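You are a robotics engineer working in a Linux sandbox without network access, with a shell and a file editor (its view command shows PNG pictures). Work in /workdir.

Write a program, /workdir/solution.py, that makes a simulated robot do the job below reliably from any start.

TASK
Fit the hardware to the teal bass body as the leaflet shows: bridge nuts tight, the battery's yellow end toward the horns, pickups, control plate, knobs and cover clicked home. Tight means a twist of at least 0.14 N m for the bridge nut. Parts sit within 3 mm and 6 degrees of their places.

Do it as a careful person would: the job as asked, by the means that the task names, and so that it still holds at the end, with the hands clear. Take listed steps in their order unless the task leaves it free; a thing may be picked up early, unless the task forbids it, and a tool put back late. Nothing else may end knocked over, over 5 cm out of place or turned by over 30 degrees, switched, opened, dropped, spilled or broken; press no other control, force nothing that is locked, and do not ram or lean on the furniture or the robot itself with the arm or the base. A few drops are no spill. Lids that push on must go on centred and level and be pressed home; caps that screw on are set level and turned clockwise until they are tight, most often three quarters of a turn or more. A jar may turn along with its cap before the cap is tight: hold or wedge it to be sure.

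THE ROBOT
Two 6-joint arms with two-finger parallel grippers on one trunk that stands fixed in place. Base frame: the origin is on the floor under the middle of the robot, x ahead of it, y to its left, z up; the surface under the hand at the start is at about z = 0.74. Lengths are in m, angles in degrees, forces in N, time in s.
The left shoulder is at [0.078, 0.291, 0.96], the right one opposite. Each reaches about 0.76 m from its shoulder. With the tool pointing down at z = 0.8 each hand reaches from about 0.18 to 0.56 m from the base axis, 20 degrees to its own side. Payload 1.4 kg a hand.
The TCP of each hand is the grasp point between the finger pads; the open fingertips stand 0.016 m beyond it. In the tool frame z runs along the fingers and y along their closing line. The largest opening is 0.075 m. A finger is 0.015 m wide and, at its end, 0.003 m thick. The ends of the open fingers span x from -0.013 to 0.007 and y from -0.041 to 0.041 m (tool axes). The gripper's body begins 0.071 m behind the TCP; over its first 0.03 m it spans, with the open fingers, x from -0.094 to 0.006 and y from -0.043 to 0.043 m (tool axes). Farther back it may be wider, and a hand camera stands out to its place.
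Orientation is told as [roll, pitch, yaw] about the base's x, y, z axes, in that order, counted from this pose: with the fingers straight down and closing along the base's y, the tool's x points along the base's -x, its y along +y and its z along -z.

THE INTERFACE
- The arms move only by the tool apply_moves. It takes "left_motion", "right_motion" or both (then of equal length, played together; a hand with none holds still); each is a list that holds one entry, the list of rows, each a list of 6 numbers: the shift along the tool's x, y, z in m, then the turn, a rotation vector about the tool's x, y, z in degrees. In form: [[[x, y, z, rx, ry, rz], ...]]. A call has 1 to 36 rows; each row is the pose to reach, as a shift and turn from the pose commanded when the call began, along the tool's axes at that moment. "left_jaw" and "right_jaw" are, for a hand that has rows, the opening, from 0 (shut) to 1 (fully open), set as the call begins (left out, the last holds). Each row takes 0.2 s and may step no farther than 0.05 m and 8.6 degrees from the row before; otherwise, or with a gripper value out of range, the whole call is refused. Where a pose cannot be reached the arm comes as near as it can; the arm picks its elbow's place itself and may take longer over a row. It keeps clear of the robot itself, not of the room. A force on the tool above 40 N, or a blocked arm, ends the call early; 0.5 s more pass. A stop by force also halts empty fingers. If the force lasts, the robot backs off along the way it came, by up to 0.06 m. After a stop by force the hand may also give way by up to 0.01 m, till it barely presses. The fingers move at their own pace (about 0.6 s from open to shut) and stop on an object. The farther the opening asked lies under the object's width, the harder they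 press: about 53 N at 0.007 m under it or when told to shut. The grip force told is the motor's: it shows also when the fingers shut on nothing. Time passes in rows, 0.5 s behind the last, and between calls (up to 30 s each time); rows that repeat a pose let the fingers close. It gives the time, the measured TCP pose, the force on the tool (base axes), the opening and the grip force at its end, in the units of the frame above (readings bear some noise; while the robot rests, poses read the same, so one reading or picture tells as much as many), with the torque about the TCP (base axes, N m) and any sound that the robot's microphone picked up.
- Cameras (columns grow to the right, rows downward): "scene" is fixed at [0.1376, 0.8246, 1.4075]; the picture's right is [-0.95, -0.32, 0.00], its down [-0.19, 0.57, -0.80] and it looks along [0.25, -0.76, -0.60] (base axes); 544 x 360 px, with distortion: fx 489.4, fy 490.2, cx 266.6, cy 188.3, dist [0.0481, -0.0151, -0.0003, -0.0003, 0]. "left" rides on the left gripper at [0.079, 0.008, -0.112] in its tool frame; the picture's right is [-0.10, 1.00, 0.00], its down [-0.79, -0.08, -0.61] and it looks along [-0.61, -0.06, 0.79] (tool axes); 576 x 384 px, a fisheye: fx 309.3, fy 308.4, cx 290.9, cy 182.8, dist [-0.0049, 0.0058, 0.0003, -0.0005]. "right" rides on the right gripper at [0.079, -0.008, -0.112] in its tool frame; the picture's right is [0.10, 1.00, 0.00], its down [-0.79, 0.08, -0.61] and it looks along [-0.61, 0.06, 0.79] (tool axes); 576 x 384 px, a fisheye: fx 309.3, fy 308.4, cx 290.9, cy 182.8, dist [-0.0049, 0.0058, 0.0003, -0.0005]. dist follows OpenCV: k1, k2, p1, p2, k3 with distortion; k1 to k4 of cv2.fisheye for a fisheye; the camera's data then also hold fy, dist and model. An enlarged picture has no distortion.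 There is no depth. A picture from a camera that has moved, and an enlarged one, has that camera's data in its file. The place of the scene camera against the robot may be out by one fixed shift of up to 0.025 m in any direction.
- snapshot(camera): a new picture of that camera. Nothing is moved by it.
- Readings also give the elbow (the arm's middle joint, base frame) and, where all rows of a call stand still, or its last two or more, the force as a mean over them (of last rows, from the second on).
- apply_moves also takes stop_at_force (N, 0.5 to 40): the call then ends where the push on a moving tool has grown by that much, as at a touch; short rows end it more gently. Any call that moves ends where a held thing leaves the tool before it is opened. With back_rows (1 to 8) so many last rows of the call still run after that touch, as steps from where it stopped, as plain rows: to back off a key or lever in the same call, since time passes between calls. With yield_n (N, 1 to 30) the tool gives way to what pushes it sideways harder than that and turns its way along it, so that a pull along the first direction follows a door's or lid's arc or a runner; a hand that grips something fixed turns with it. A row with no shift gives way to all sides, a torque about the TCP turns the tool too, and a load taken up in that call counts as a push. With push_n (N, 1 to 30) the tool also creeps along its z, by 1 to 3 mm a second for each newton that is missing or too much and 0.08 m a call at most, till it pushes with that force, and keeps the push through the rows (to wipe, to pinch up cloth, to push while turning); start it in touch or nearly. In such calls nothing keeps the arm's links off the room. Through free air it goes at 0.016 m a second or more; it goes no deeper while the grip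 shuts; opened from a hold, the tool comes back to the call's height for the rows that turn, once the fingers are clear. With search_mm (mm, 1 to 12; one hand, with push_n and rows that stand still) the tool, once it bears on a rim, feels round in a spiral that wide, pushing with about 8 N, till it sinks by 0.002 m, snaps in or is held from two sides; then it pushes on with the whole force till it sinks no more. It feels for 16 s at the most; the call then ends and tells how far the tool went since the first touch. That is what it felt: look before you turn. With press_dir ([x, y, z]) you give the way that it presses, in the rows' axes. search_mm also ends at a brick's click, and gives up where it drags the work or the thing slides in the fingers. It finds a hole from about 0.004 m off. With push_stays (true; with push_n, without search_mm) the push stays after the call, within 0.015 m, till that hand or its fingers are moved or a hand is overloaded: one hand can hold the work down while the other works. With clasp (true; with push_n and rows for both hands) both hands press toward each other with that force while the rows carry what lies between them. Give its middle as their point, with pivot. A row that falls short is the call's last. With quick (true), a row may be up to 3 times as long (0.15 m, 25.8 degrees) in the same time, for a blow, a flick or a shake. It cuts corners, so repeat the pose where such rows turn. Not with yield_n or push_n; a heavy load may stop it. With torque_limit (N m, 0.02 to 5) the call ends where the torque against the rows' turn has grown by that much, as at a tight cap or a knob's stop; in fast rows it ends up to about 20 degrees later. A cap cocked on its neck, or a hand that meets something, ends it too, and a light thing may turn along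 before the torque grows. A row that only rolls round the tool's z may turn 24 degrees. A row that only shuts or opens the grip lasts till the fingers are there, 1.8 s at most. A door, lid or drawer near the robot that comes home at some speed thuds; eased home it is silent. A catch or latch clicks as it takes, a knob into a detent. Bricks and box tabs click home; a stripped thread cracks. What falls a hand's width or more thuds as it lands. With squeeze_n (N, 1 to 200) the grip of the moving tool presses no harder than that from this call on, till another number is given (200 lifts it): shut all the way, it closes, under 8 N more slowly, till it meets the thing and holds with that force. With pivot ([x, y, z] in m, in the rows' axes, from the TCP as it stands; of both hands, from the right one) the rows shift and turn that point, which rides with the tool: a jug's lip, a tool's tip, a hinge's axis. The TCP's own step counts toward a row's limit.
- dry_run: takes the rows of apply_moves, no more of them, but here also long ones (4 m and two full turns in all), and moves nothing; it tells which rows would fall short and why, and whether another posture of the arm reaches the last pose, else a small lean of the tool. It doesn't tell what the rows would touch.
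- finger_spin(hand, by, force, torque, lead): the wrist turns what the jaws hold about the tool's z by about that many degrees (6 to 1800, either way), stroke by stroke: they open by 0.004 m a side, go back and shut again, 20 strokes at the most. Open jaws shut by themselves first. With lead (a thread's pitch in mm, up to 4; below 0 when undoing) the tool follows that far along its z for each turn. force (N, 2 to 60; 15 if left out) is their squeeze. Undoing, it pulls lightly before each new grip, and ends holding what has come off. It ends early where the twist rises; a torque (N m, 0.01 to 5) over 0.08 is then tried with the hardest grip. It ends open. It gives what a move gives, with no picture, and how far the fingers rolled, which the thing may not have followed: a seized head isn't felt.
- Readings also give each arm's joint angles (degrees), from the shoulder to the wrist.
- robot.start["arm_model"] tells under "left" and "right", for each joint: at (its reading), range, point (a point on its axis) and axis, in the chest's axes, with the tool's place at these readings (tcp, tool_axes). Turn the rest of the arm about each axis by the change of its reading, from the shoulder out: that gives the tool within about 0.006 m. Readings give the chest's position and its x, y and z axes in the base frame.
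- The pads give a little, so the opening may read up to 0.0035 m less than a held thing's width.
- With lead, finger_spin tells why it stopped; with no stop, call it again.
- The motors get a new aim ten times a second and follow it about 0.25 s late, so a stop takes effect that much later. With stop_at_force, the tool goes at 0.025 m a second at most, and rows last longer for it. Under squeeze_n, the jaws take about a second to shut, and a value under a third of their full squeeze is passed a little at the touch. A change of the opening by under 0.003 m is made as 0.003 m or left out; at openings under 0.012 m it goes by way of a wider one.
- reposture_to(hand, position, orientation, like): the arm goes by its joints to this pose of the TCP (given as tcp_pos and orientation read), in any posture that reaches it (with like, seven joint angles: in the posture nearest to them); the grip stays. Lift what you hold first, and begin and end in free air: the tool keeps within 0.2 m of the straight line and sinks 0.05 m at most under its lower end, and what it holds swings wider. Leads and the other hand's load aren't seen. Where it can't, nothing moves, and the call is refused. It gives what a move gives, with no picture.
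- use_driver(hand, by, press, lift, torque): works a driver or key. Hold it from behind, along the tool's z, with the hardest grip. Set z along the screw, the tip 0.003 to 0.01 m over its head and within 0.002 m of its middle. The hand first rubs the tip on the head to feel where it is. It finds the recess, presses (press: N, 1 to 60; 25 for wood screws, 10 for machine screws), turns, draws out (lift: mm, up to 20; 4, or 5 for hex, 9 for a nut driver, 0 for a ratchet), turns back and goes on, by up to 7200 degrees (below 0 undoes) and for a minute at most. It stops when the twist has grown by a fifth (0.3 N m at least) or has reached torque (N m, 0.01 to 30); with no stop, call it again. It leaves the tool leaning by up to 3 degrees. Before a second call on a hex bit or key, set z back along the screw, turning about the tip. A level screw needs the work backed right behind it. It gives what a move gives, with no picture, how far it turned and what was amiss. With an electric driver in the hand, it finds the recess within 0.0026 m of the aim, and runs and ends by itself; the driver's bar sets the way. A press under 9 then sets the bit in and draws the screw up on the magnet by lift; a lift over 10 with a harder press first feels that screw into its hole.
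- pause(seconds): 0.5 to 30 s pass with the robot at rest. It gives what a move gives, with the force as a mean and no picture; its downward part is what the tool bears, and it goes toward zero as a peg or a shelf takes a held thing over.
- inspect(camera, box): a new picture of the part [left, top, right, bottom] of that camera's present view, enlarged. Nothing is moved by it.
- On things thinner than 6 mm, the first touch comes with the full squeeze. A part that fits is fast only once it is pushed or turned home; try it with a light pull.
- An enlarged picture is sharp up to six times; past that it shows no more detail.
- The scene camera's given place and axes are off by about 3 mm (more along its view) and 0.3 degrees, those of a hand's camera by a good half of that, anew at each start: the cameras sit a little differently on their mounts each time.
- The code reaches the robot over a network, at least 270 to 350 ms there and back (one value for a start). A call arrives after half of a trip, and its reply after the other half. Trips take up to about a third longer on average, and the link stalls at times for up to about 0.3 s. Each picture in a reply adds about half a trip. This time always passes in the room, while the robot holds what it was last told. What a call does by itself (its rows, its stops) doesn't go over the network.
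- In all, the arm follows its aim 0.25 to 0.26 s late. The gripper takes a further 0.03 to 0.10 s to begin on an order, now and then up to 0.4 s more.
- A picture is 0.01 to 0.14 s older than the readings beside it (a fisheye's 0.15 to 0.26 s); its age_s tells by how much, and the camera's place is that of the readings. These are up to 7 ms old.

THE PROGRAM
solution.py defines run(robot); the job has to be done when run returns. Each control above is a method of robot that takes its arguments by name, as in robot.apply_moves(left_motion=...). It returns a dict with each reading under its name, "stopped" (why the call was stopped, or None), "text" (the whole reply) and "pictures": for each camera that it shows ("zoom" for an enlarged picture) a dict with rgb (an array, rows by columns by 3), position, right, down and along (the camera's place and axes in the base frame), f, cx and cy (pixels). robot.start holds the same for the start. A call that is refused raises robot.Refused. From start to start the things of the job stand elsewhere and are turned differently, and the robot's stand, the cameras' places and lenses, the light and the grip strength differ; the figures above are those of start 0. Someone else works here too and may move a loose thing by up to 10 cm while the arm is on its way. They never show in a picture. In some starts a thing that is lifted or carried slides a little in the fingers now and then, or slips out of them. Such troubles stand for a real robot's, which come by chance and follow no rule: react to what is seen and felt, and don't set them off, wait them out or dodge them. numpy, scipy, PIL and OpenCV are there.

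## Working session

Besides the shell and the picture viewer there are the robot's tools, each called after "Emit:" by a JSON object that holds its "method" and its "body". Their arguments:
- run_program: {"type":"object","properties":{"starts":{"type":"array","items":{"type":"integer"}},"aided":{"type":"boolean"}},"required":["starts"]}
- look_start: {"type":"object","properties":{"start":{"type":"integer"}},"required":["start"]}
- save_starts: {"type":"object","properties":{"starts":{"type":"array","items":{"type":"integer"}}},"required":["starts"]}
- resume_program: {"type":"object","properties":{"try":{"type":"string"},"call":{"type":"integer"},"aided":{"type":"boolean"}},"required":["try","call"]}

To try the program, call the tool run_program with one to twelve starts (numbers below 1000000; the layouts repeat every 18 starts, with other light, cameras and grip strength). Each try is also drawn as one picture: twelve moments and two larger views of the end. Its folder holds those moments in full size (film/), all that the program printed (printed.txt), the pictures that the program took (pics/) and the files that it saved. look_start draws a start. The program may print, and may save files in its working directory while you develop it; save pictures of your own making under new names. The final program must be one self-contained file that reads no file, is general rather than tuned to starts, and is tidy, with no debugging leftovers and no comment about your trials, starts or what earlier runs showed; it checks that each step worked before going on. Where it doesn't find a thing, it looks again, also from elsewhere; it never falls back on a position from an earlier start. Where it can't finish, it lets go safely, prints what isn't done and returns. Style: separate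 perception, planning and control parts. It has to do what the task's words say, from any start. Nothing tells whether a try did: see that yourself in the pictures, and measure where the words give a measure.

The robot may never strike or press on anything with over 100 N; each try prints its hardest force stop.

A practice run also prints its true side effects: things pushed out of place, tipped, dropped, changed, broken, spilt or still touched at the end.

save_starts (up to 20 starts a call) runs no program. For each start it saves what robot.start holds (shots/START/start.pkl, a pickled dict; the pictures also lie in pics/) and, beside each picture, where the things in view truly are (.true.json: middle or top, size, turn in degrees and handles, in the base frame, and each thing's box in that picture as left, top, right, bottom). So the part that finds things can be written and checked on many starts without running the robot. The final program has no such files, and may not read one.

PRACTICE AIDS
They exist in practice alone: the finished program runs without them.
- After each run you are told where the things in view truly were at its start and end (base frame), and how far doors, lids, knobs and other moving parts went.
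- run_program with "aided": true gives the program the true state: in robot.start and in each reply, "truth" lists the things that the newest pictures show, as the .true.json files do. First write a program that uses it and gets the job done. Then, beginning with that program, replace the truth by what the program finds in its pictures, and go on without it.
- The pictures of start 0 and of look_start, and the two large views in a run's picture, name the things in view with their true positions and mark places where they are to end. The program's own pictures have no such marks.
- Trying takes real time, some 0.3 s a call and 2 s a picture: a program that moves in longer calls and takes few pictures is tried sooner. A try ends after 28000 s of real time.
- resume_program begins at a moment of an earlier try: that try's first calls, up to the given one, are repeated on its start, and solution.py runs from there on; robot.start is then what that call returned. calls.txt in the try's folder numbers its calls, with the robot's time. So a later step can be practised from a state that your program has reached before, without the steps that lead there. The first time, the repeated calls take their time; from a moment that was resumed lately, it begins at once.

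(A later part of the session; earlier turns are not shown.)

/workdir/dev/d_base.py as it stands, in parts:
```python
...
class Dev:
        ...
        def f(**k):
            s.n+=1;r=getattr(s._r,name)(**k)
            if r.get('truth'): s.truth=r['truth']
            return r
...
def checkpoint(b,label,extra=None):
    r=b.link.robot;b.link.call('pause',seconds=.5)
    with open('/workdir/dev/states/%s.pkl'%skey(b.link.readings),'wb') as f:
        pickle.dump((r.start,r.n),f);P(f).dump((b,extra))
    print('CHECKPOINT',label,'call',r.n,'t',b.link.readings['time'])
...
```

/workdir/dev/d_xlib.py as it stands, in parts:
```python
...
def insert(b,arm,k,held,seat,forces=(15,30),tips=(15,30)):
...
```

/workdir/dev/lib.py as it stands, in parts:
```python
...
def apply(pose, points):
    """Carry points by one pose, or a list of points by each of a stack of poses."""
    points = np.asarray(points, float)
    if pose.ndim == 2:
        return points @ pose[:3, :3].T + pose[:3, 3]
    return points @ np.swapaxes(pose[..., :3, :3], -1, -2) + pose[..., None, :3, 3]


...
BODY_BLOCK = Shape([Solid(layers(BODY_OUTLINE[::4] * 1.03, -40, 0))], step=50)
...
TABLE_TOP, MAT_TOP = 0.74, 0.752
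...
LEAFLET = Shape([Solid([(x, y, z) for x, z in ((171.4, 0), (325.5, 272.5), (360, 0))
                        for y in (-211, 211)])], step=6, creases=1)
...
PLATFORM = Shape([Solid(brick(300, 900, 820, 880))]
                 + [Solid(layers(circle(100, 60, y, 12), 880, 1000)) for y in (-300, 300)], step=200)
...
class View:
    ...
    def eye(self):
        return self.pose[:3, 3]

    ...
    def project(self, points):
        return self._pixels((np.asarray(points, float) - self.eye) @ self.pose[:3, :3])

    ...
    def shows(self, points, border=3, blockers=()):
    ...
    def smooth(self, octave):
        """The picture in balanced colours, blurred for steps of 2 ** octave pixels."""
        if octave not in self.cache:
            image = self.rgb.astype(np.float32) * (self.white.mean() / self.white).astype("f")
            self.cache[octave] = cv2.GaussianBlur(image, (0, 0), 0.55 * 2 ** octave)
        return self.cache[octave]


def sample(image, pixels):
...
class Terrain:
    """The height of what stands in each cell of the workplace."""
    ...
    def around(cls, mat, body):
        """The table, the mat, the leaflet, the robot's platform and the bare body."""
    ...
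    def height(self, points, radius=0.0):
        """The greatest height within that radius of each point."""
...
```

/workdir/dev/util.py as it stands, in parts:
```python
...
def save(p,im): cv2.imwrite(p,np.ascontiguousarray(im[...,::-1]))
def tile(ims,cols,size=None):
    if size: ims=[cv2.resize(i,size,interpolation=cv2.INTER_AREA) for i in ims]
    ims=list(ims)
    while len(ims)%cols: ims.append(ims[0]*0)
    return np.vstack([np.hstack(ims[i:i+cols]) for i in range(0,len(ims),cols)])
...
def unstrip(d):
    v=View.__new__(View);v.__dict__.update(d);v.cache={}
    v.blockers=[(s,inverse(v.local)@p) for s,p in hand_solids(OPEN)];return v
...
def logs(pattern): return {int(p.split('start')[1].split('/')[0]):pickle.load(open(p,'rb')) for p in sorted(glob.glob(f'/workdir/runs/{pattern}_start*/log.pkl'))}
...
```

View /tmp/a.png

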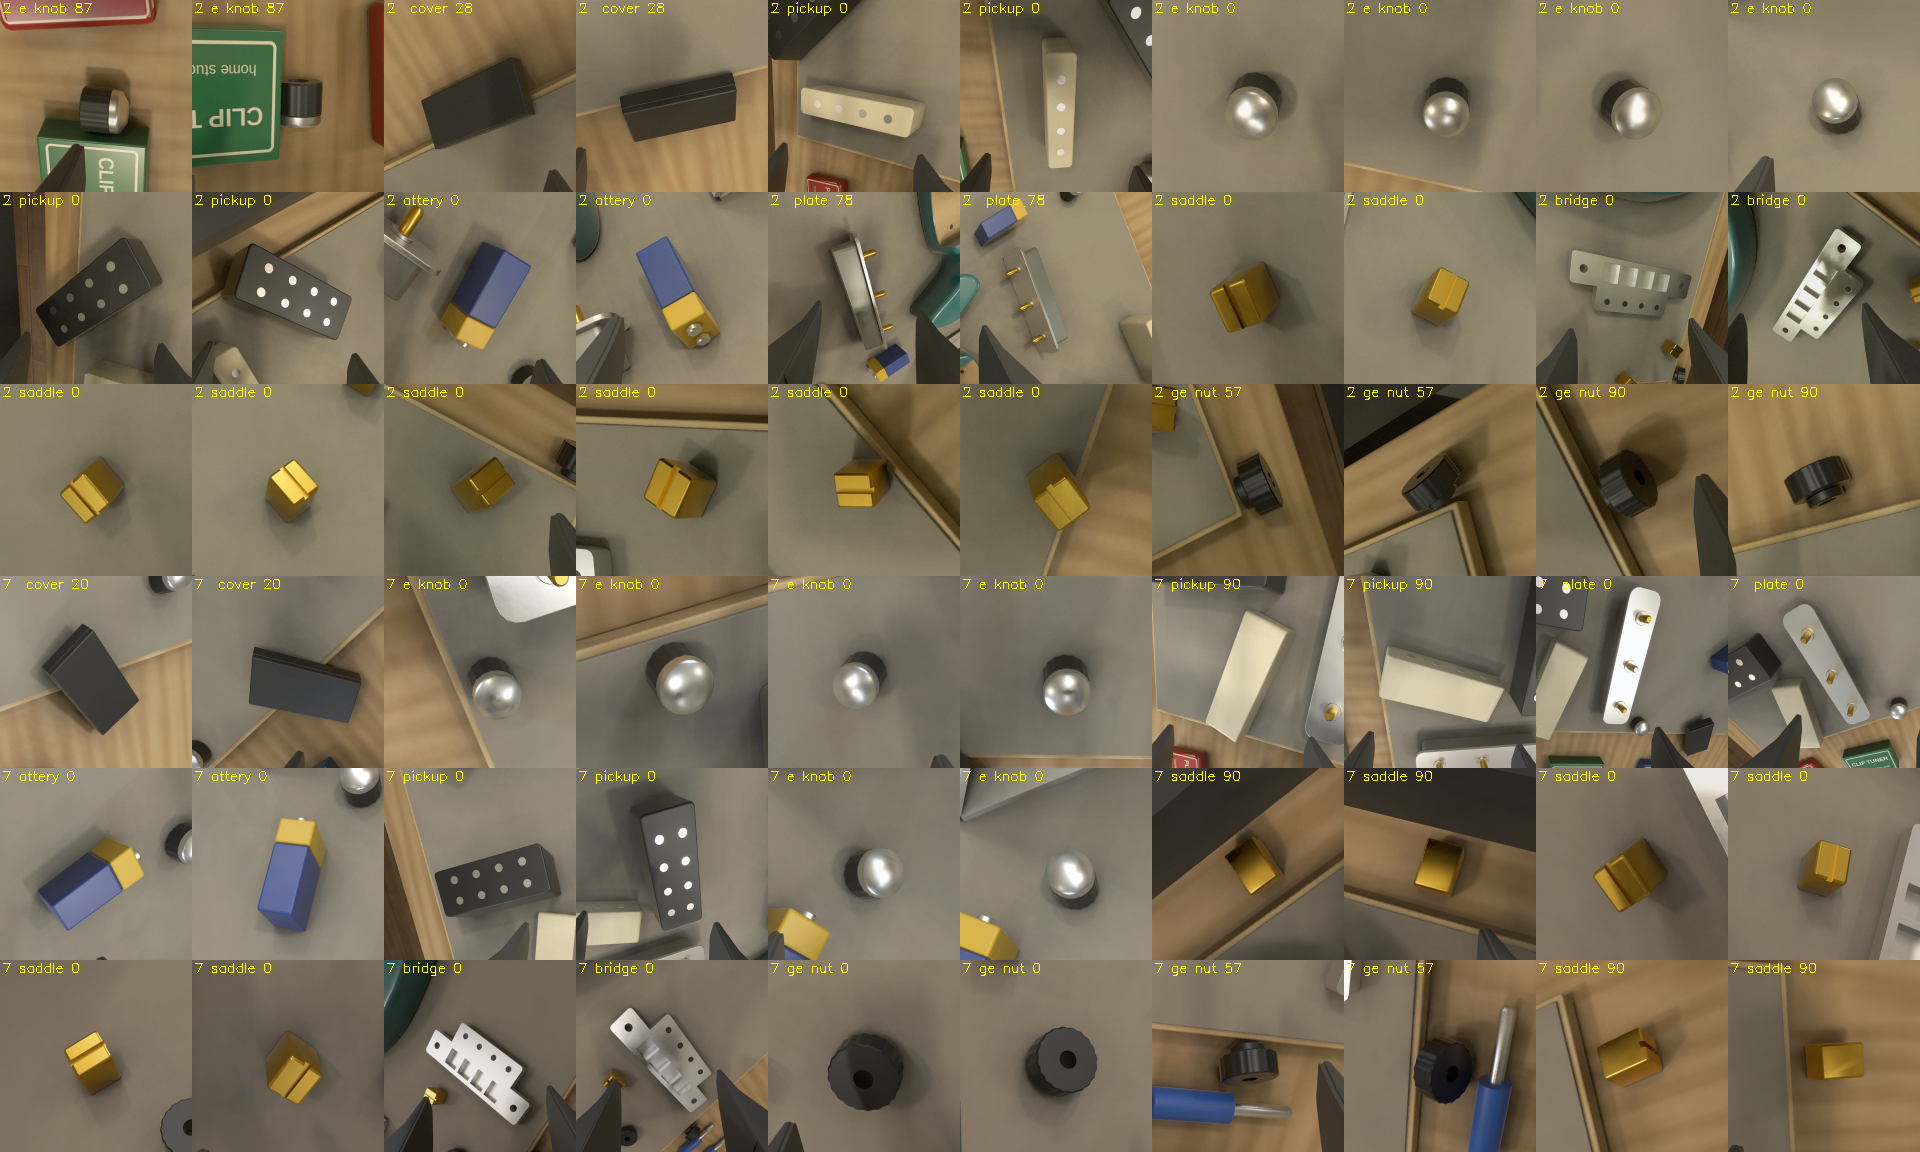

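Emit:
{"method": "run_program", "body": {"starts": [18,23,27,31,29,21,34,26], "aided": true}}

```text
start 18: the program ran to its end; ended at 290 s after 133 calls; force stops 0; side effects: none; picture: runs/030_start18/film.png
truly, at the start (base frame, m): bass body middle [0.443, 0.026, 0.782], turned -90.0 degrees; bass bridge middle [0.378, 0.298, 0.757], turned -90.0 degrees; string saddle middle [0.463, 0.39, 0.762], turned 31.0 degrees; string saddle middle [0.289, 0.266, 0.762], turned 104.0 degrees; string saddle middle [0.574, 0.384, 0.762], turned -132.0 degrees; string saddle middle [0.637, 0.317, 0.762], turned -106.0 degrees; bass battery middle [0.643, -0.226, 0.765], turned 145.0 degrees; wide pickup middle [0.364, -0.251, 0.768], turned 136.0 degrees; slim pickup middle [0.335, -0.354, 0.763], turned 113.0 degrees; bridge nut middle [0.377, 0.382, 0.759], turned -147.0 degrees; bridge nut middle [0.619, 0.441, 0.752], turned -2.0 degrees; control plate middle [0.466, -0.309, 0.766], turned 81.0 degrees; dome knob middle [0.529, -0.265, 0.761], turned 176.0 degrees; dome knob middle [0.602, -0.272, 0.761], turned 150.0 degrees; dome knob middle [0.256, -0.255, 0.749], turned -121.0 degrees; battery cover middle [0.582, -0.349, 0.758], turned -141.0 degrees
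truly, at the end (base frame, m): bass body middle [0.443, 0.026, 0.782], turned -90.0 degrees; bass bridge middle [0.378, 0.298, 0.757], turned -90.0 degrees; string saddle middle [0.463, 0.39, 0.762], turned 31.0 degrees; string saddle middle [0.289, 0.266, 0.762], turned 104.0 degrees; string saddle middle [0.637, 0.317, 0.762], turned -106.0 degrees; bass battery middle [0.643, -0.226, 0.765], turned 145.0 degrees; wide pickup middle [0.364, -0.251, 0.768], turned 136.0 degrees; slim pickup middle [0.335, -0.354, 0.763], turned 113.0 degrees; bridge nut middle [0.377, 0.382, 0.759], turned -147.0 degrees; bridge nut middle [0.619, 0.441, 0.752], turned -2.0 degrees; control plate middle [0.466, -0.309, 0.766], turned 81.0 degrees; dome knob middle [0.529, -0.265, 0.761], turned 176.0 degrees; dome knob middle [0.522, -0.304, 0.761], turned 136.0 degrees; dome knob middle [0.256, -0.255, 0.749], turned -121.0 degrees; battery cover middle [0.582, -0.349, 0.758], turned -141.0 degrees; blue plug middle [0.554, 0.448, 0.747], turned -90.0 degrees
CHECKPOINT surveyed call 68 t 161.3
11 15 t 128.07947731018066 17.753675239

start 23: the program ran to its end; ended at 304 s after 134 calls; force stops 0; side effects: none; picture: runs/030_start23/film.png
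truly, at the start (base frame, m): bass body middle [0.465, -0.02, 0.782], turned -92.0 degrees; bass bridge middle [0.41, 0.254, 0.757], turned -92.0 degrees; string saddle middle [0.614, 0.321, 0.762], turned 1.0 degrees; string saddle middle [0.497, 0.34, 0.762], turned -40.0 degrees; string saddle middle [0.563, 0.276, 0.762], turned 24.0 degrees; string saddle middle [0.671, 0.257, 0.762], turned 44.0 degrees; bass battery middle [0.653, -0.261, 0.765], turned 174.0 degrees; wide pickup middle [0.648, -0.369, 0.768], turned -18.0 degrees; slim pickup middle [0.33, -0.354, 0.762], turned 59.0 degrees; bridge nut middle [0.303, 0.116, 0.749], turned 69.0 degrees; bridge nut middle [0.382, 0.356, 0.759], turned -175.0 degrees; control plate middle [0.48, -0.332, 0.766], turned 98.0 degrees; dome knob middle [0.537, -0.25, 0.761], turned -18.0 degrees; dome knob middle [0.422, -0.442, 0.749], turned -48.0 degrees; dome knob middle [0.537, -0.445, 0.749], turned 10.0 degrees; battery cover middle [0.587, -0.371, 0.758], turned -92.0 degrees
truly, at the end (base frame, m): bass body middle [0.465, -0.02, 0.782], turned -92.0 degrees; bass bridge middle [0.41, 0.254, 0.757], turned -92.0 degrees; string saddle middle [0.614, 0.321, 0.762], turned 1.0 degrees; string saddle middle [0.497, 0.34, 0.762], turned -40.0 degrees; string saddle middle [0.563, 0.276, 0.762], turned 24.0 degrees; string saddle middle [0.671, 0.257, 0.762], turned 44.0 degrees; bass battery middle [0.653, -0.261, 0.765], turned 174.0 degrees; wide pickup middle [0.648, -0.369, 0.768], turned -18.0 degrees; slim pickup middle [0.33, -0.354, 0.762], turned 59.0 degrees; bridge nut middle [0.303, 0.116, 0.749], turned 69.0 degrees; bridge nut middle [0.382, 0.356, 0.759], turned -175.0 degrees; control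 plate middle [0.48, -0.332, 0.766], turned 98.0 degrees; dome knob middle [0.537, -0.25, 0.761], turned -18.0 degrees; dome knob middle [0.422, -0.442, 0.749], turned -48.0 degrees; dome knob middle [0.537, -0.445, 0.749], turned 10.0 degrees; battery cover middle [0.587, -0.371, 0.758], turned -92.0 degrees
CHECKPOINT surveyed call 67 t 165.3
10 15 t 135.9337899684906 17.622526222

start 27: the program ran to its end; ended at 293 s after 136 calls; force stops 0; side effects: none; picture: runs/030_start27/film.png
truly, at the start (base frame, m): bass body middle [0.393, -0.024, 0.782], turned -90.0 degrees; bass bridge middle [0.305, 0.275, 0.757], turned 87.0 degrees; string saddle middle [0.216, 0.074, 0.747], turned -87.0 degrees; string saddle middle [0.473, 0.301, 0.762], turned 168.0 degrees; string saddle middle [0.289, 0.338, 0.762], turned -146.0 degrees; string saddle middle [0.493, 0.245, 0.762], turned -90.0 degrees; bass battery middle [0.597, -0.287, 0.765], turned -134.0 degrees; wide pickup middle [0.313, -0.29, 0.768], turned -90.0 degrees; slim pickup middle [0.223, -0.22, 0.756], turned -178.0 degrees; bridge nut middle [0.289, 0.218, 0.759], turned -24.0 degrees; bridge nut middle [0.535, 0.277, 0.759], turned -177.0 degrees; control plate middle [0.41, -0.33, 0.77], turned -90.0 degrees; dome knob middle [0.525, -0.281, 0.761], turned 33.0 degrees; dome knob middle [0.242, -0.338, 0.761], turned -159.0 degrees; dome knob middle [0.282, -0.383, 0.761], turned 67.0 degrees; battery cover middle [0.607, -0.363, 0.758], turned -21.0 degrees
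truly, at the end (base frame, m): bass body middle [0.393, -0.024, 0.782], turned -90.0 degrees; bass bridge middle [0.305, 0.275, 0.757], turned 87.0 degrees; string saddle middle [0.216, 0.074, 0.747], turned -87.0 degrees; string saddle middle [0.473, 0.301, 0.762], turned 168.0 degrees; string saddle middle [0.289, 0.338, 0.762], turned -146.0 degrees; bass battery middle [0.597, -0.287, 0.765], turned -134.0 degrees; wide pickup middle [0.313, -0.29, 0.768], turned -90.0 degrees; slim pickup middle [0.223, -0.22, 0.756], turned -178.0 degrees; bridge nut middle [0.289, 0.218, 0.759], turned -24.0 degrees; control plate middle [0.41, -0.33, 0.77], turned -90.0 degrees; dome knob middle [0.525, -0.281, 0.761], turned 33.0 degrees; dome knob middle [0.242, -0.338, 0.761], turned -159.0 degrees; dome knob middle [0.282, -0.383, 0.761], turned 67.0 degrees; battery cover middle [0.607, -0.363, 0.758], turned -21.0 degrees; plectrum tin middle [0.278, -0.48, 0.748], turned -84.0 degrees; blue plug middle [0.504, 0.397, 0.747], turned -90.0 degrees
CHECKPOINT surveyed call 71 t 167.8
12 15 t 133.3758475780487 19.704502711

start 31: the program ran to its end; ended at 351 s after 142 calls; force stops 0; side effects: none; picture: runs/030_start31/film.png
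truly, at the start (base frame, m): bass body middle [0.446, -0.08, 0.782], turned -94.0 degrees; bass bridge middle [0.399, 0.195, 0.757], turned -94.0 degrees; string saddle middle [0.554, 0.243, 0.762], turned 95.0 degrees; string saddle middle [0.336, 0.293, 0.762], turned -92.0 degrees; string saddle middle [0.595, 0.244, 0.762], turned 80.0 degrees; string saddle middle [0.656, 0.15, 0.762], turned 46.0 degrees; bass battery middle [0.557, -0.354, 0.765], turned -4.0 degrees; wide pickup middle [0.358, -0.376, 0.768], turned -89.0 degrees; slim pickup middle [0.658, -0.411, 0.762], turned -159.0 degrees; bridge nut middle [0.295, 0.188, 0.747], turned -107.0 degrees; bridge nut middle [0.479, 0.324, 0.751], turned -14.0 degrees; control plate middle [0.356, -0.469, 0.766], turned -156.0 degrees; dome knob middle [0.506, -0.336, 0.761], turned -94.0 degrees; dome knob middle [0.276, -0.382, 0.761], turned -177.0 degrees; dome knob middle [0.497, -0.47, 0.761], turned -119.0 degrees; battery cover middle [0.461, -0.338, 0.758], turned 85.0 degrees
truly, at the end (base frame, m): bass body middle [0.446, -0.08, 0.782], turned -94.0 degrees; bass bridge middle [0.399, 0.195, 0.757], turned -94.0 degrees; string saddle middle [0.554, 0.243, 0.762], turned 95.0 degrees; string saddle middle [0.336, 0.293, 0.762], turned -92.0 degrees; string saddle middle [0.595, 0.244, 0.762], turned 80.0 degrees; string saddle middle [0.656, 0.15, 0.762], turned 46.0 degrees; bass battery middle [0.557, -0.354, 0.765], turned -4.0 degrees; wide pickup middle [0.358, -0.376, 0.768], turned -89.0 degrees; slim pickup middle [0.658, -0.411, 0.762], turned -159.0 degrees; bridge nut middle [0.295, 0.188, 0.747], turned -107.0 degrees; bridge nut middle [0.479, 0.324, 0.751], turned -14.0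 degrees; control plate middle [0.356, -0.469, 0.766], turned -156.0 degrees; dome knob middle [0.506, -0.336, 0.761], turned -94.0 degrees; dome knob middle [0.276, -0.382, 0.761], turned -177.0 degrees; dome knob middle [0.497, -0.47, 0.761], turned -119.0 degrees; battery cover middle [0.461, -0.338, 0.758], turned 85.0 degrees
CHECKPOINT surveyed call 74 t 199.4
11 15 t 148.6598358154297 18.860719057

start 29: the program ran to its end; ended at 339 s after 142 calls; force stops 0; side effects: none; picture: runs/030_start29/film.png
truly, at the start (base frame, m): bass body middle [0.493, -0.074, 0.782], turned -90.0 degrees; bass bridge middle [0.428, 0.198, 0.757], turned -90.0 degrees; string saddle middle [0.422, 0.258, 0.762], turned -136.0 degrees; string saddle middle [0.325, 0.014, 0.753], turned 44.0 degrees; string saddle middle [0.523, 0.244, 0.762], turned 19.0 degrees; string saddle middle [0.572, 0.152, 0.762], turned 130.0 degrees; bass battery middle [0.698, -0.331, 0.765], turned -96.0 degrees; wide pickup middle [0.413, -0.34, 0.768], turned -90.0 degrees; slim pickup middle [0.381, -0.44, 0.762], turned -60.0 degrees; bridge nut middle [0.572, 0.295, 0.759], turned -25.0 degrees; bridge nut middle [0.491, 0.302, 0.759], turned 98.0 degrees; control plate middle [0.597, -0.406, 0.766], turned 100.0 degrees; dome knob middle [0.553, -0.3, 0.761], turned -143.0 degrees; dome knob middle [0.679, -0.389, 0.761], turned 170.0 degrees; dome knob middle [0.445, -0.413, 0.761], turned -146.0 degrees; battery cover middle [0.697, -0.44, 0.758], turned -22.0 degrees
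truly, at the end (base frame, m): bass body middle [0.493, -0.074, 0.782], turned -90.0 degrees; bass bridge middle [0.428, 0.198, 0.757], turned -90.0 degrees; string saddle middle [0.325, 0.014, 0.753], turned 44.0 degrees; string saddle middle [0.523, 0.244, 0.762], turned 19.0 degrees; string saddle middle [0.572, 0.152, 0.762], turned 130.0 degrees; bass battery middle [0.698, -0.331, 0.765], turned -96.0 degrees; wide pickup middle [0.413, -0.34, 0.768], turned -90.0 degrees; slim pickup middle [0.381, -0.44, 0.762], turned -60.0 degrees; bridge nut middle [0.491, 0.302, 0.759], turned 98.0 degrees; control plate middle [0.597, -0.406, 0.766], turned 100.0 degrees; dome knob middle [0.553, -0.3, 0.761], turned -143.0 degrees; dome knob middle [0.679, -0.389, 0.761], turned 170.0 degrees; dome knob middle [0.445, -0.413, 0.761], turned -146.0 degrees; battery cover middle [0.697, -0.44, 0.758], turned -22.0 degrees; blue plug middle [0.604, 0.347, 0.747], turned -90.0 degrees; blue plug middle [0.604, 0.387, 0.747], turned -90.0 degrees
CHECKPOINT surveyed call 71 t 182.3
10 15 t 142.87078094482422 19.164196727

start 21: the program ran to its end; ended at 329 s after 141 calls; force stops 0; side effects: none; picture: runs/030_start21/film.png
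truly, at the start (base frame, m): bass body middle [0.443, -0.024, 0.782], turned -90.0 degrees; bass bridge middle [0.378, 0.248, 0.757], turned -90.0 degrees; string saddle middle [0.275, 0.074, 0.75], turned 107.0 degrees; string saddle middle [0.273, 0.176, 0.75], turned 69.0 degrees; string saddle middle [0.574, 0.281, 0.762], turned -148.0 degrees; string saddle middle [0.496, 0.215, 0.762], turned 45.0 degrees; bass battery middle [0.565, -0.298, 0.765], turned 87.0 degrees; wide pickup middle [0.382, -0.315, 0.768], turned -178.0 degrees; slim pickup middle [0.381, -0.438, 0.756], turned -93.0 degrees; bridge nut middle [0.296, 0.332, 0.759], turned -55.0 degrees; bridge nut middle [0.496, 0.314, 0.759], turned -48.0 degrees; control plate middle [0.473, -0.389, 0.766], turned 86.0 degrees; dome knob middle [0.651, -0.318, 0.761], turned 33.0 degrees; dome knob middle [0.279, -0.376, 0.749], turned -138.0 degrees; dome knob middle [0.631, -0.391, 0.761], turned 158.0 degrees; battery cover middle [0.545, -0.391, 0.758], turned -156.0 degrees
truly, at the end (base frame, m): bass body middle [0.443, -0.024, 0.782], turned -90.0 degrees; bass bridge middle [0.378, 0.248, 0.757], turned -90.0 degrees; string saddle middle [0.275, 0.074, 0.75], turned 107.0 degrees; string saddle middle [0.273, 0.176, 0.75], turned 69.0 degrees; string saddle middle [0.621, 0.235, 0.762], turned -173.0 degrees; string saddle middle [0.496, 0.215, 0.762], turned 45.0 degrees; bass battery middle [0.565, -0.298, 0.765], turned 87.0 degrees; wide pickup middle [0.382, -0.315, 0.768], turned -178.0 degrees; slim pickup middle [0.381, -0.438, 0.756], turned -93.0 degrees; bridge nut middle [0.296, 0.332, 0.759], turned -55.0 degrees; bridge nut middle [0.496, 0.314, 0.759], turned -48.0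 degrees; control plate middle [0.473, -0.389, 0.766], turned 86.0 degrees; dome knob middle [0.651, -0.318, 0.761], turned 33.0 degrees; dome knob middle [0.279, -0.376, 0.749], turned -138.0 degrees; dome knob middle [0.631, -0.391, 0.761], turned 158.0 degrees; battery cover middle [0.545, -0.391, 0.758], turned -156.0 degrees
CHECKPOINT surveyed call 72 t 180.6
12 15 t 147.78058791160583 19.580251546

start 34: the program ran to its end; ended at 312 s after 132 calls; force stops 0; side effects: none; picture: runs/030_start34/film.png
truly, at the start (base frame, m): bass body middle [0.443, -0.024, 0.782], turned -90.0 degrees; bass bridge middle [0.378, 0.248, 0.757], turned -90.0 degrees; string saddle middle [0.644, 0.273, 0.762], turned 60.0 degrees; string saddle middle [0.59, 0.291, 0.762], turned 31.0 degrees; string saddle middle [0.619, 0.358, 0.762], turned 3.0 degrees; string saddle middle [0.657, 0.242, 0.762], turned 178.0 degrees; bass battery middle [0.541, -0.266, 0.765], turned -180.0 degrees; wide pickup middle [0.363, -0.29, 0.768], turned -90.0 degrees; slim pickup middle [0.389, -0.385, 0.762], turned -127.0 degrees; bridge nut middle [0.49, 0.205, 0.759], turned 16.0 degrees; bridge nut middle [0.267, 0.104, 0.751], turned -98.0 degrees; control plate middle [0.461, -0.319, 0.766], turned -91.0 degrees; dome knob middle [0.632, -0.311, 0.761], turned 118.0 degrees; dome knob middle [0.511, -0.379, 0.761], turned 100.0 degrees; dome knob middle [0.65, -0.438, 0.749], turned 9.0 degrees; battery cover middle [0.578, -0.37, 0.758], turned -90.0 degrees
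truly, at the end (base frame, m): bass body middle [0.443, -0.024, 0.782], turned -90.0 degrees; bass bridge middle [0.378, 0.248, 0.757], turned -90.0 degrees; string saddle middle [0.644, 0.273, 0.762], turned 60.0 degrees; string saddle middle [0.59, 0.291, 0.762], turned 31.0 degrees; string saddle middle [0.619, 0.358, 0.762], turned 3.0 degrees; string saddle middle [0.657, 0.242, 0.762], turned 178.0 degrees; bass battery middle [0.541, -0.266, 0.765], turned -180.0 degrees; wide pickup middle [0.363, -0.29, 0.768], turned -90.0 degrees; slim pickup middle [0.389, -0.385, 0.762], turned -127.0 degrees; bridge nut middle [0.49, 0.205, 0.759], turned 16.0 degrees; bridge nut middle [0.267, 0.104, 0.751], turned -98.0 degrees; control plate middle [0.461, -0.319, 0.766], turned -91.0 degrees; dome knob middle [0.632, -0.311, 0.761], turned 118.0 degrees; dome knob middle [0.511, -0.379, 0.761], turned 100.0 degrees; dome knob middle [0.65, -0.438, 0.749], turned 9.0 degrees; battery cover middle [0.578, -0.37, 0.758], turned -90.0 degrees
CHECKPOINT surveyed call 62 t 155.8
9 15 t 141.24500060081482 19.479651949

start 26: the program ran to its end; ended at 321 s after 138 calls; force stops 0; side effects: none; picture: runs/030_start26/film.png
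truly, at the start (base frame, m): bass body middle [0.393, -0.124, 0.782], turned -90.0 degrees; bass bridge middle [0.328, 0.148, 0.757], turned -90.0 degrees; string saddle middle [0.591, 0.209, 0.762], turned -92.0 degrees; string saddle middle [0.22, -0.057, 0.747], turned 118.0 degrees; string saddle middle [0.448, 0.264, 0.762], turned 167.0 degrees; string saddle middle [0.599, 0.155, 0.762], turned -38.0 degrees; bass battery middle [0.584, -0.395, 0.765], turned 50.0 degrees; wide pickup middle [0.242, -0.385, 0.768], turned -174.0 degrees; slim pickup middle [0.274, -0.502, 0.762], turned -135.0 degrees; bridge nut middle [0.261, 0.259, 0.759], turned -58.0 degrees; bridge nut middle [0.427, 0.143, 0.759], turned 173.0 degrees; control plate middle [0.435, -0.43, 0.766], turned 84.0 degrees; dome knob middle [0.482, -0.357, 0.761], turned 92.0 degrees; dome knob middle [0.552, -0.453, 0.761], turned -50.0 degrees; dome knob middle [0.368, -0.491, 0.761], turned 47.0 degrees; battery cover middle [0.539, -0.518, 0.757], turned 122.0 degrees
truly, at the end (base frame, m): bass body middle [0.393, -0.124, 0.782], turned -90.0 degrees; bass bridge middle [0.328, 0.148, 0.757], turned -90.0 degrees; string saddle middle [0.591, 0.209, 0.762], turned -92.0 degrees; string saddle middle [0.22, -0.057, 0.747], turned 118.0 degrees; string saddle middle [0.448, 0.264, 0.762], turned 167.0 degrees; string saddle middle [0.599, 0.155, 0.762], turned -38.0 degrees; bass battery middle [0.584, -0.395, 0.765], turned 50.0 degrees; wide pickup middle [0.242, -0.385, 0.768], turned -174.0 degrees; slim pickup middle [0.274, -0.502, 0.762], turned -135.0 degrees; bridge nut middle [0.261, 0.259, 0.759], turned -58.0 degrees; bridge nut middle [0.427, 0.143, 0.759], turned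 173.0 degrees; control plate middle [0.435, -0.43, 0.766], turned 84.0 degrees; dome knob middle [0.482, -0.357, 0.761], turned 92.0 degrees; dome knob middle [0.552, -0.453, 0.761], turned -50.0 degrees; dome knob middle [0.368, -0.491, 0.761], turned 47.0 degrees; battery cover middle [0.539, -0.518, 0.757], turned 122.0 degrees
CHECKPOINT surveyed call 71 t 171.2
11 15 t 138.51803994178772 19.154821072
```

```bash
cd /workdir/dev && cat > /tmp/s2.py <<'E'
import sys;sys.path.insert(0,'/workdir/dev')
from util import *
L=logs(sys.argv[1])
ims=[]
for s,l in L.items():
    for vs,t,c in l['close']:
        if t['tilt']<5 and c[2]>.7565 or (t['name'] in('control plate','slim pickup') and c[2]>.76 and round(t['tilt']) in(78,90) and s!=18): continue
        for d in vs:
            im=(255*(d['rgb']/255)**.8).astype(np.uint8);im=cv2.resize(im,(192,192),interpolation=cv2.INTER_AREA);cv2.putText(im,'%d %s %d'%(s,t['name'][-6:],t['tilt']),(2,12),0,.45,(255,255,0));ims.append(im)
save('/tmp/a.png',tile(ims,10))
E
python3 /tmp/s2.py 030
```

```text
(no output)
```

View /tmp/a.png

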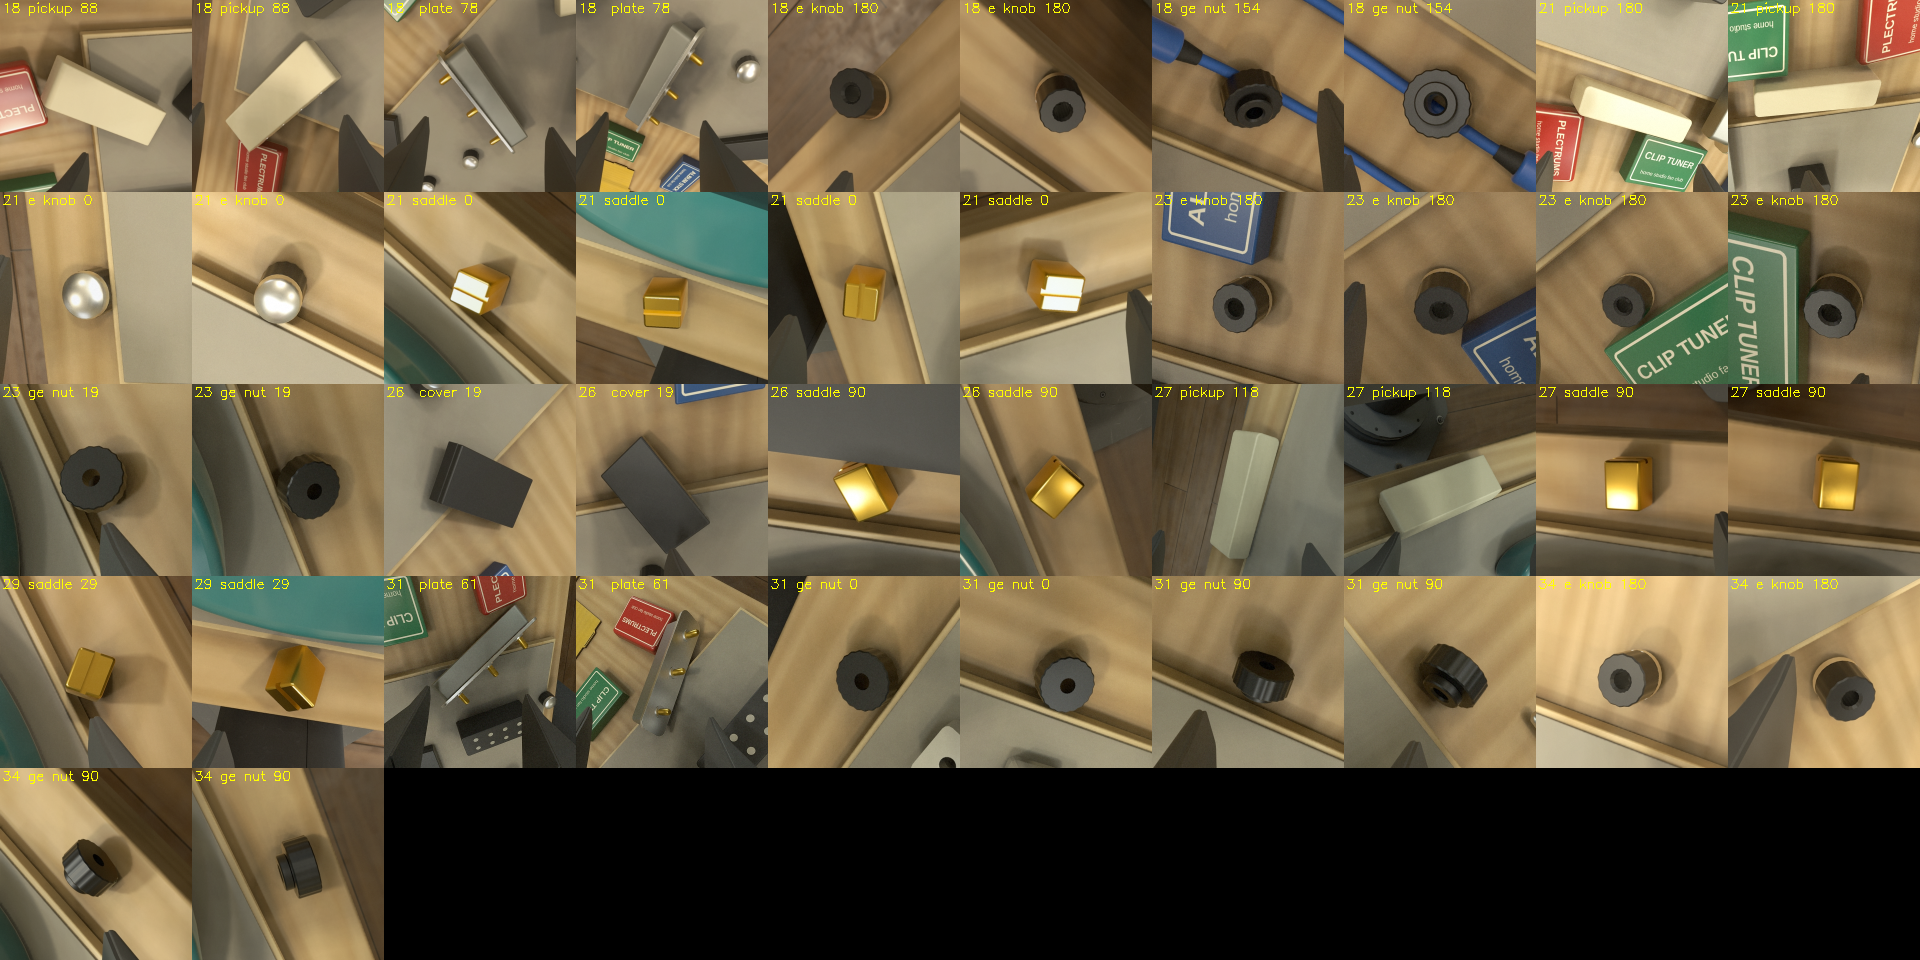

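```bash
cd /workdir
cat > /tmp/c1.py <<'E'
import sys;sys.path.insert(0,'/workdir/dev')
from util import *
L={**logs('029'),**logs('030')}
for s,l in L.items():
    T=Terrain.around(l['mat'],l['body']);out=[]
    for d in l['survey']:
        v=unstrip(d);im=np.log(v.smooth(1)+4)
        P=np.stack(np.mgrid[-.2:.36:.01,-.52:.52:.01,0:1],-1).reshape(-1,3);Q=apply(l['mat'],P);Q[:,2]=T.height(Q)
        ok=v.shows(Q,3,[(BODY_BLOCK,l['body'],0),(LEAFLET,l['mat'],0),(PLATFORM,np.eye(4),0)])&(np.linalg.norm(Q-v.eye,axis=1)<.42)
        c=sample(im,v.project(Q));f=np.c_[c.mean(1),c[:,0]-c[:,2],c[:,1]-(c[:,0]+c[:,2])/2]
        for name,z in(('mat',MAT_TOP),('wood',TABLE_TOP)):
            m=ok&(abs(Q[:,2]-z)<1e-3)
            if m.sum()>80: out.append((name,v.hand,np.percentile(f[m],[20,50,80],axis=0).T))
    for name in('mat','wood'):
        A=np.array([o[2] for o in out if o[0]==name]);print(s,name,'lum',A[:,0,1].min().round(2),A[:,0,1].max().round(2),'spread',(A[:,0,2]-A[:,0,0]).max().round(2),'warm',A[:,1,1].min().round(2),A[:,1,1].max().round(2),'green',A[:,2,1].min().round(3),A[:,2,1].max().round(3))
E
python3 /tmp/c1.py
```

```text
2 mat lum 4.54 4.83 spread 0.54 warm 0.02 0.06 green 0.002 0.013
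2 wood lum 4.59 4.86 spread 0.39 warm 0.38 0.46 green 0.054 0.075
7 mat lum 4.54 4.79 spread 0.49 warm 0.0 0.03 green -0.004 0.005
7 wood lum 4.5 4.8 spread 0.32 warm 0.37 0.45 green 0.043 0.063
18 mat lum 4.64 4.85 spread 0.34 warm 0.0 0.03 green -0.004 0.007
18 wood lum 4.67 4.8 spread 0.34 warm 0.37 0.42 green 0.046 0.065
21 mat lum 4.76 5.09 spread 0.54 warm -0.02 0.02 green -0.001 0.01
21 wood lum 4.73 5.03 spread 0.66 warm 0.33 0.44 green 0.045 0.071
23 mat lum 4.5 4.76 spread 0.67 warm 0.0 0.04 green -0.004 0.003
23 wood lum 4.68 4.81 spread 0.38 warm 0.39 0.45 green 0.043 0.061
26 mat lum 4.75 4.94 spread 0.49 warm -0.0 0.04 green -0.001 0.007
26 wood lum 4.6 4.93 spread 0.46 warm 0.37 0.44 green 0.048 0.065
27 mat lum 4.48 4.95 spread 0.43 warm 0.02 0.04 green -0.007 0.006
27 wood lum 4.55 4.9 spread 0.48 warm 0.38 0.43 green 0.044 0.061
29 mat lum 4.75 4.98 spread 0.47 warm -0.02 0.01 green -0.0 0.004
29 wood lum 4.68 5.02 spread 0.62 warm 0.35 0.42 green 0.052 0.061
31 mat lum 4.63 4.98 spread 0.54 warm 0.0 0.03 green -0.003 0.006
31 wood lum 4.68 4.96 spread 0.9 warm 0.36 0.41 green 0.034 0.066
34 mat lum 4.97 5.11 spread 0.34 warm -0.01 0.03 green -0.006 0.004
34 wood lum 4.94 5.17 spread 0.57 warm 0.37 0.43 green 0.051 0.069
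```

```bash
cd /workdir/dev && cat > /tmp/s3.py <<'E'
import sys;sys.path.insert(0,'/workdir/dev')
from util import *
L={**logs('029'),**logs('030')};ims=[]
for s,l in L.items():
    for vs,t,c in l['close']:
        if t['name']=='battery cover' and s in(2,7,26,34,21):
            print(s,t)
            for d in vs[:2 if s in(2,26,7) else 1]:
                im=d['rgb'].astype(float);im=np.clip(im/np.percentile(im[250:330,250:330],50)*110,0,255).astype(np.uint8);ims.append(im[48:528,48:528])
save('/tmp/a.png',tile(ims,4))
E
python3 /tmp/s3.py
```

```text
2 {'name': 'battery cover', 'centre': [0.552, -0.424, 0.754], 'size': [0.063, 0.032, 0.012], 'yaw': 177.0, 'tilt': 28, 'foot_top_z': [0.74, 0.767]}
7 {'name': 'battery cover', 'centre': [0.502, -0.417, 0.758], 'size': [0.063, 0.032, 0.012], 'yaw': 123.0, 'tilt': 20, 'foot_top_z': [0.74, 0.775]}
21 {'name': 'battery cover', 'centre': [0.545, -0.391, 0.758], 'size': [0.063, 0.032, 0.012], 'yaw': -156.0, 'tilt': 0, 'foot_top_z': [0.752, 0.764]}
26 {'name': 'battery cover', 'centre': [0.539, -0.518, 0.757], 'size': [0.063, 0.032, 0.012], 'yaw': 122.0, 'tilt': 19, 'foot_top_z': [0.74, 0.775]}
34 {'name': 'battery cover', 'centre': [0.578, -0.37, 0.758], 'size': [0.063, 0.032, 0.012], 'yaw': -90.0, 'tilt': 0, 'foot_top_z': [0.752, 0.764]}
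```

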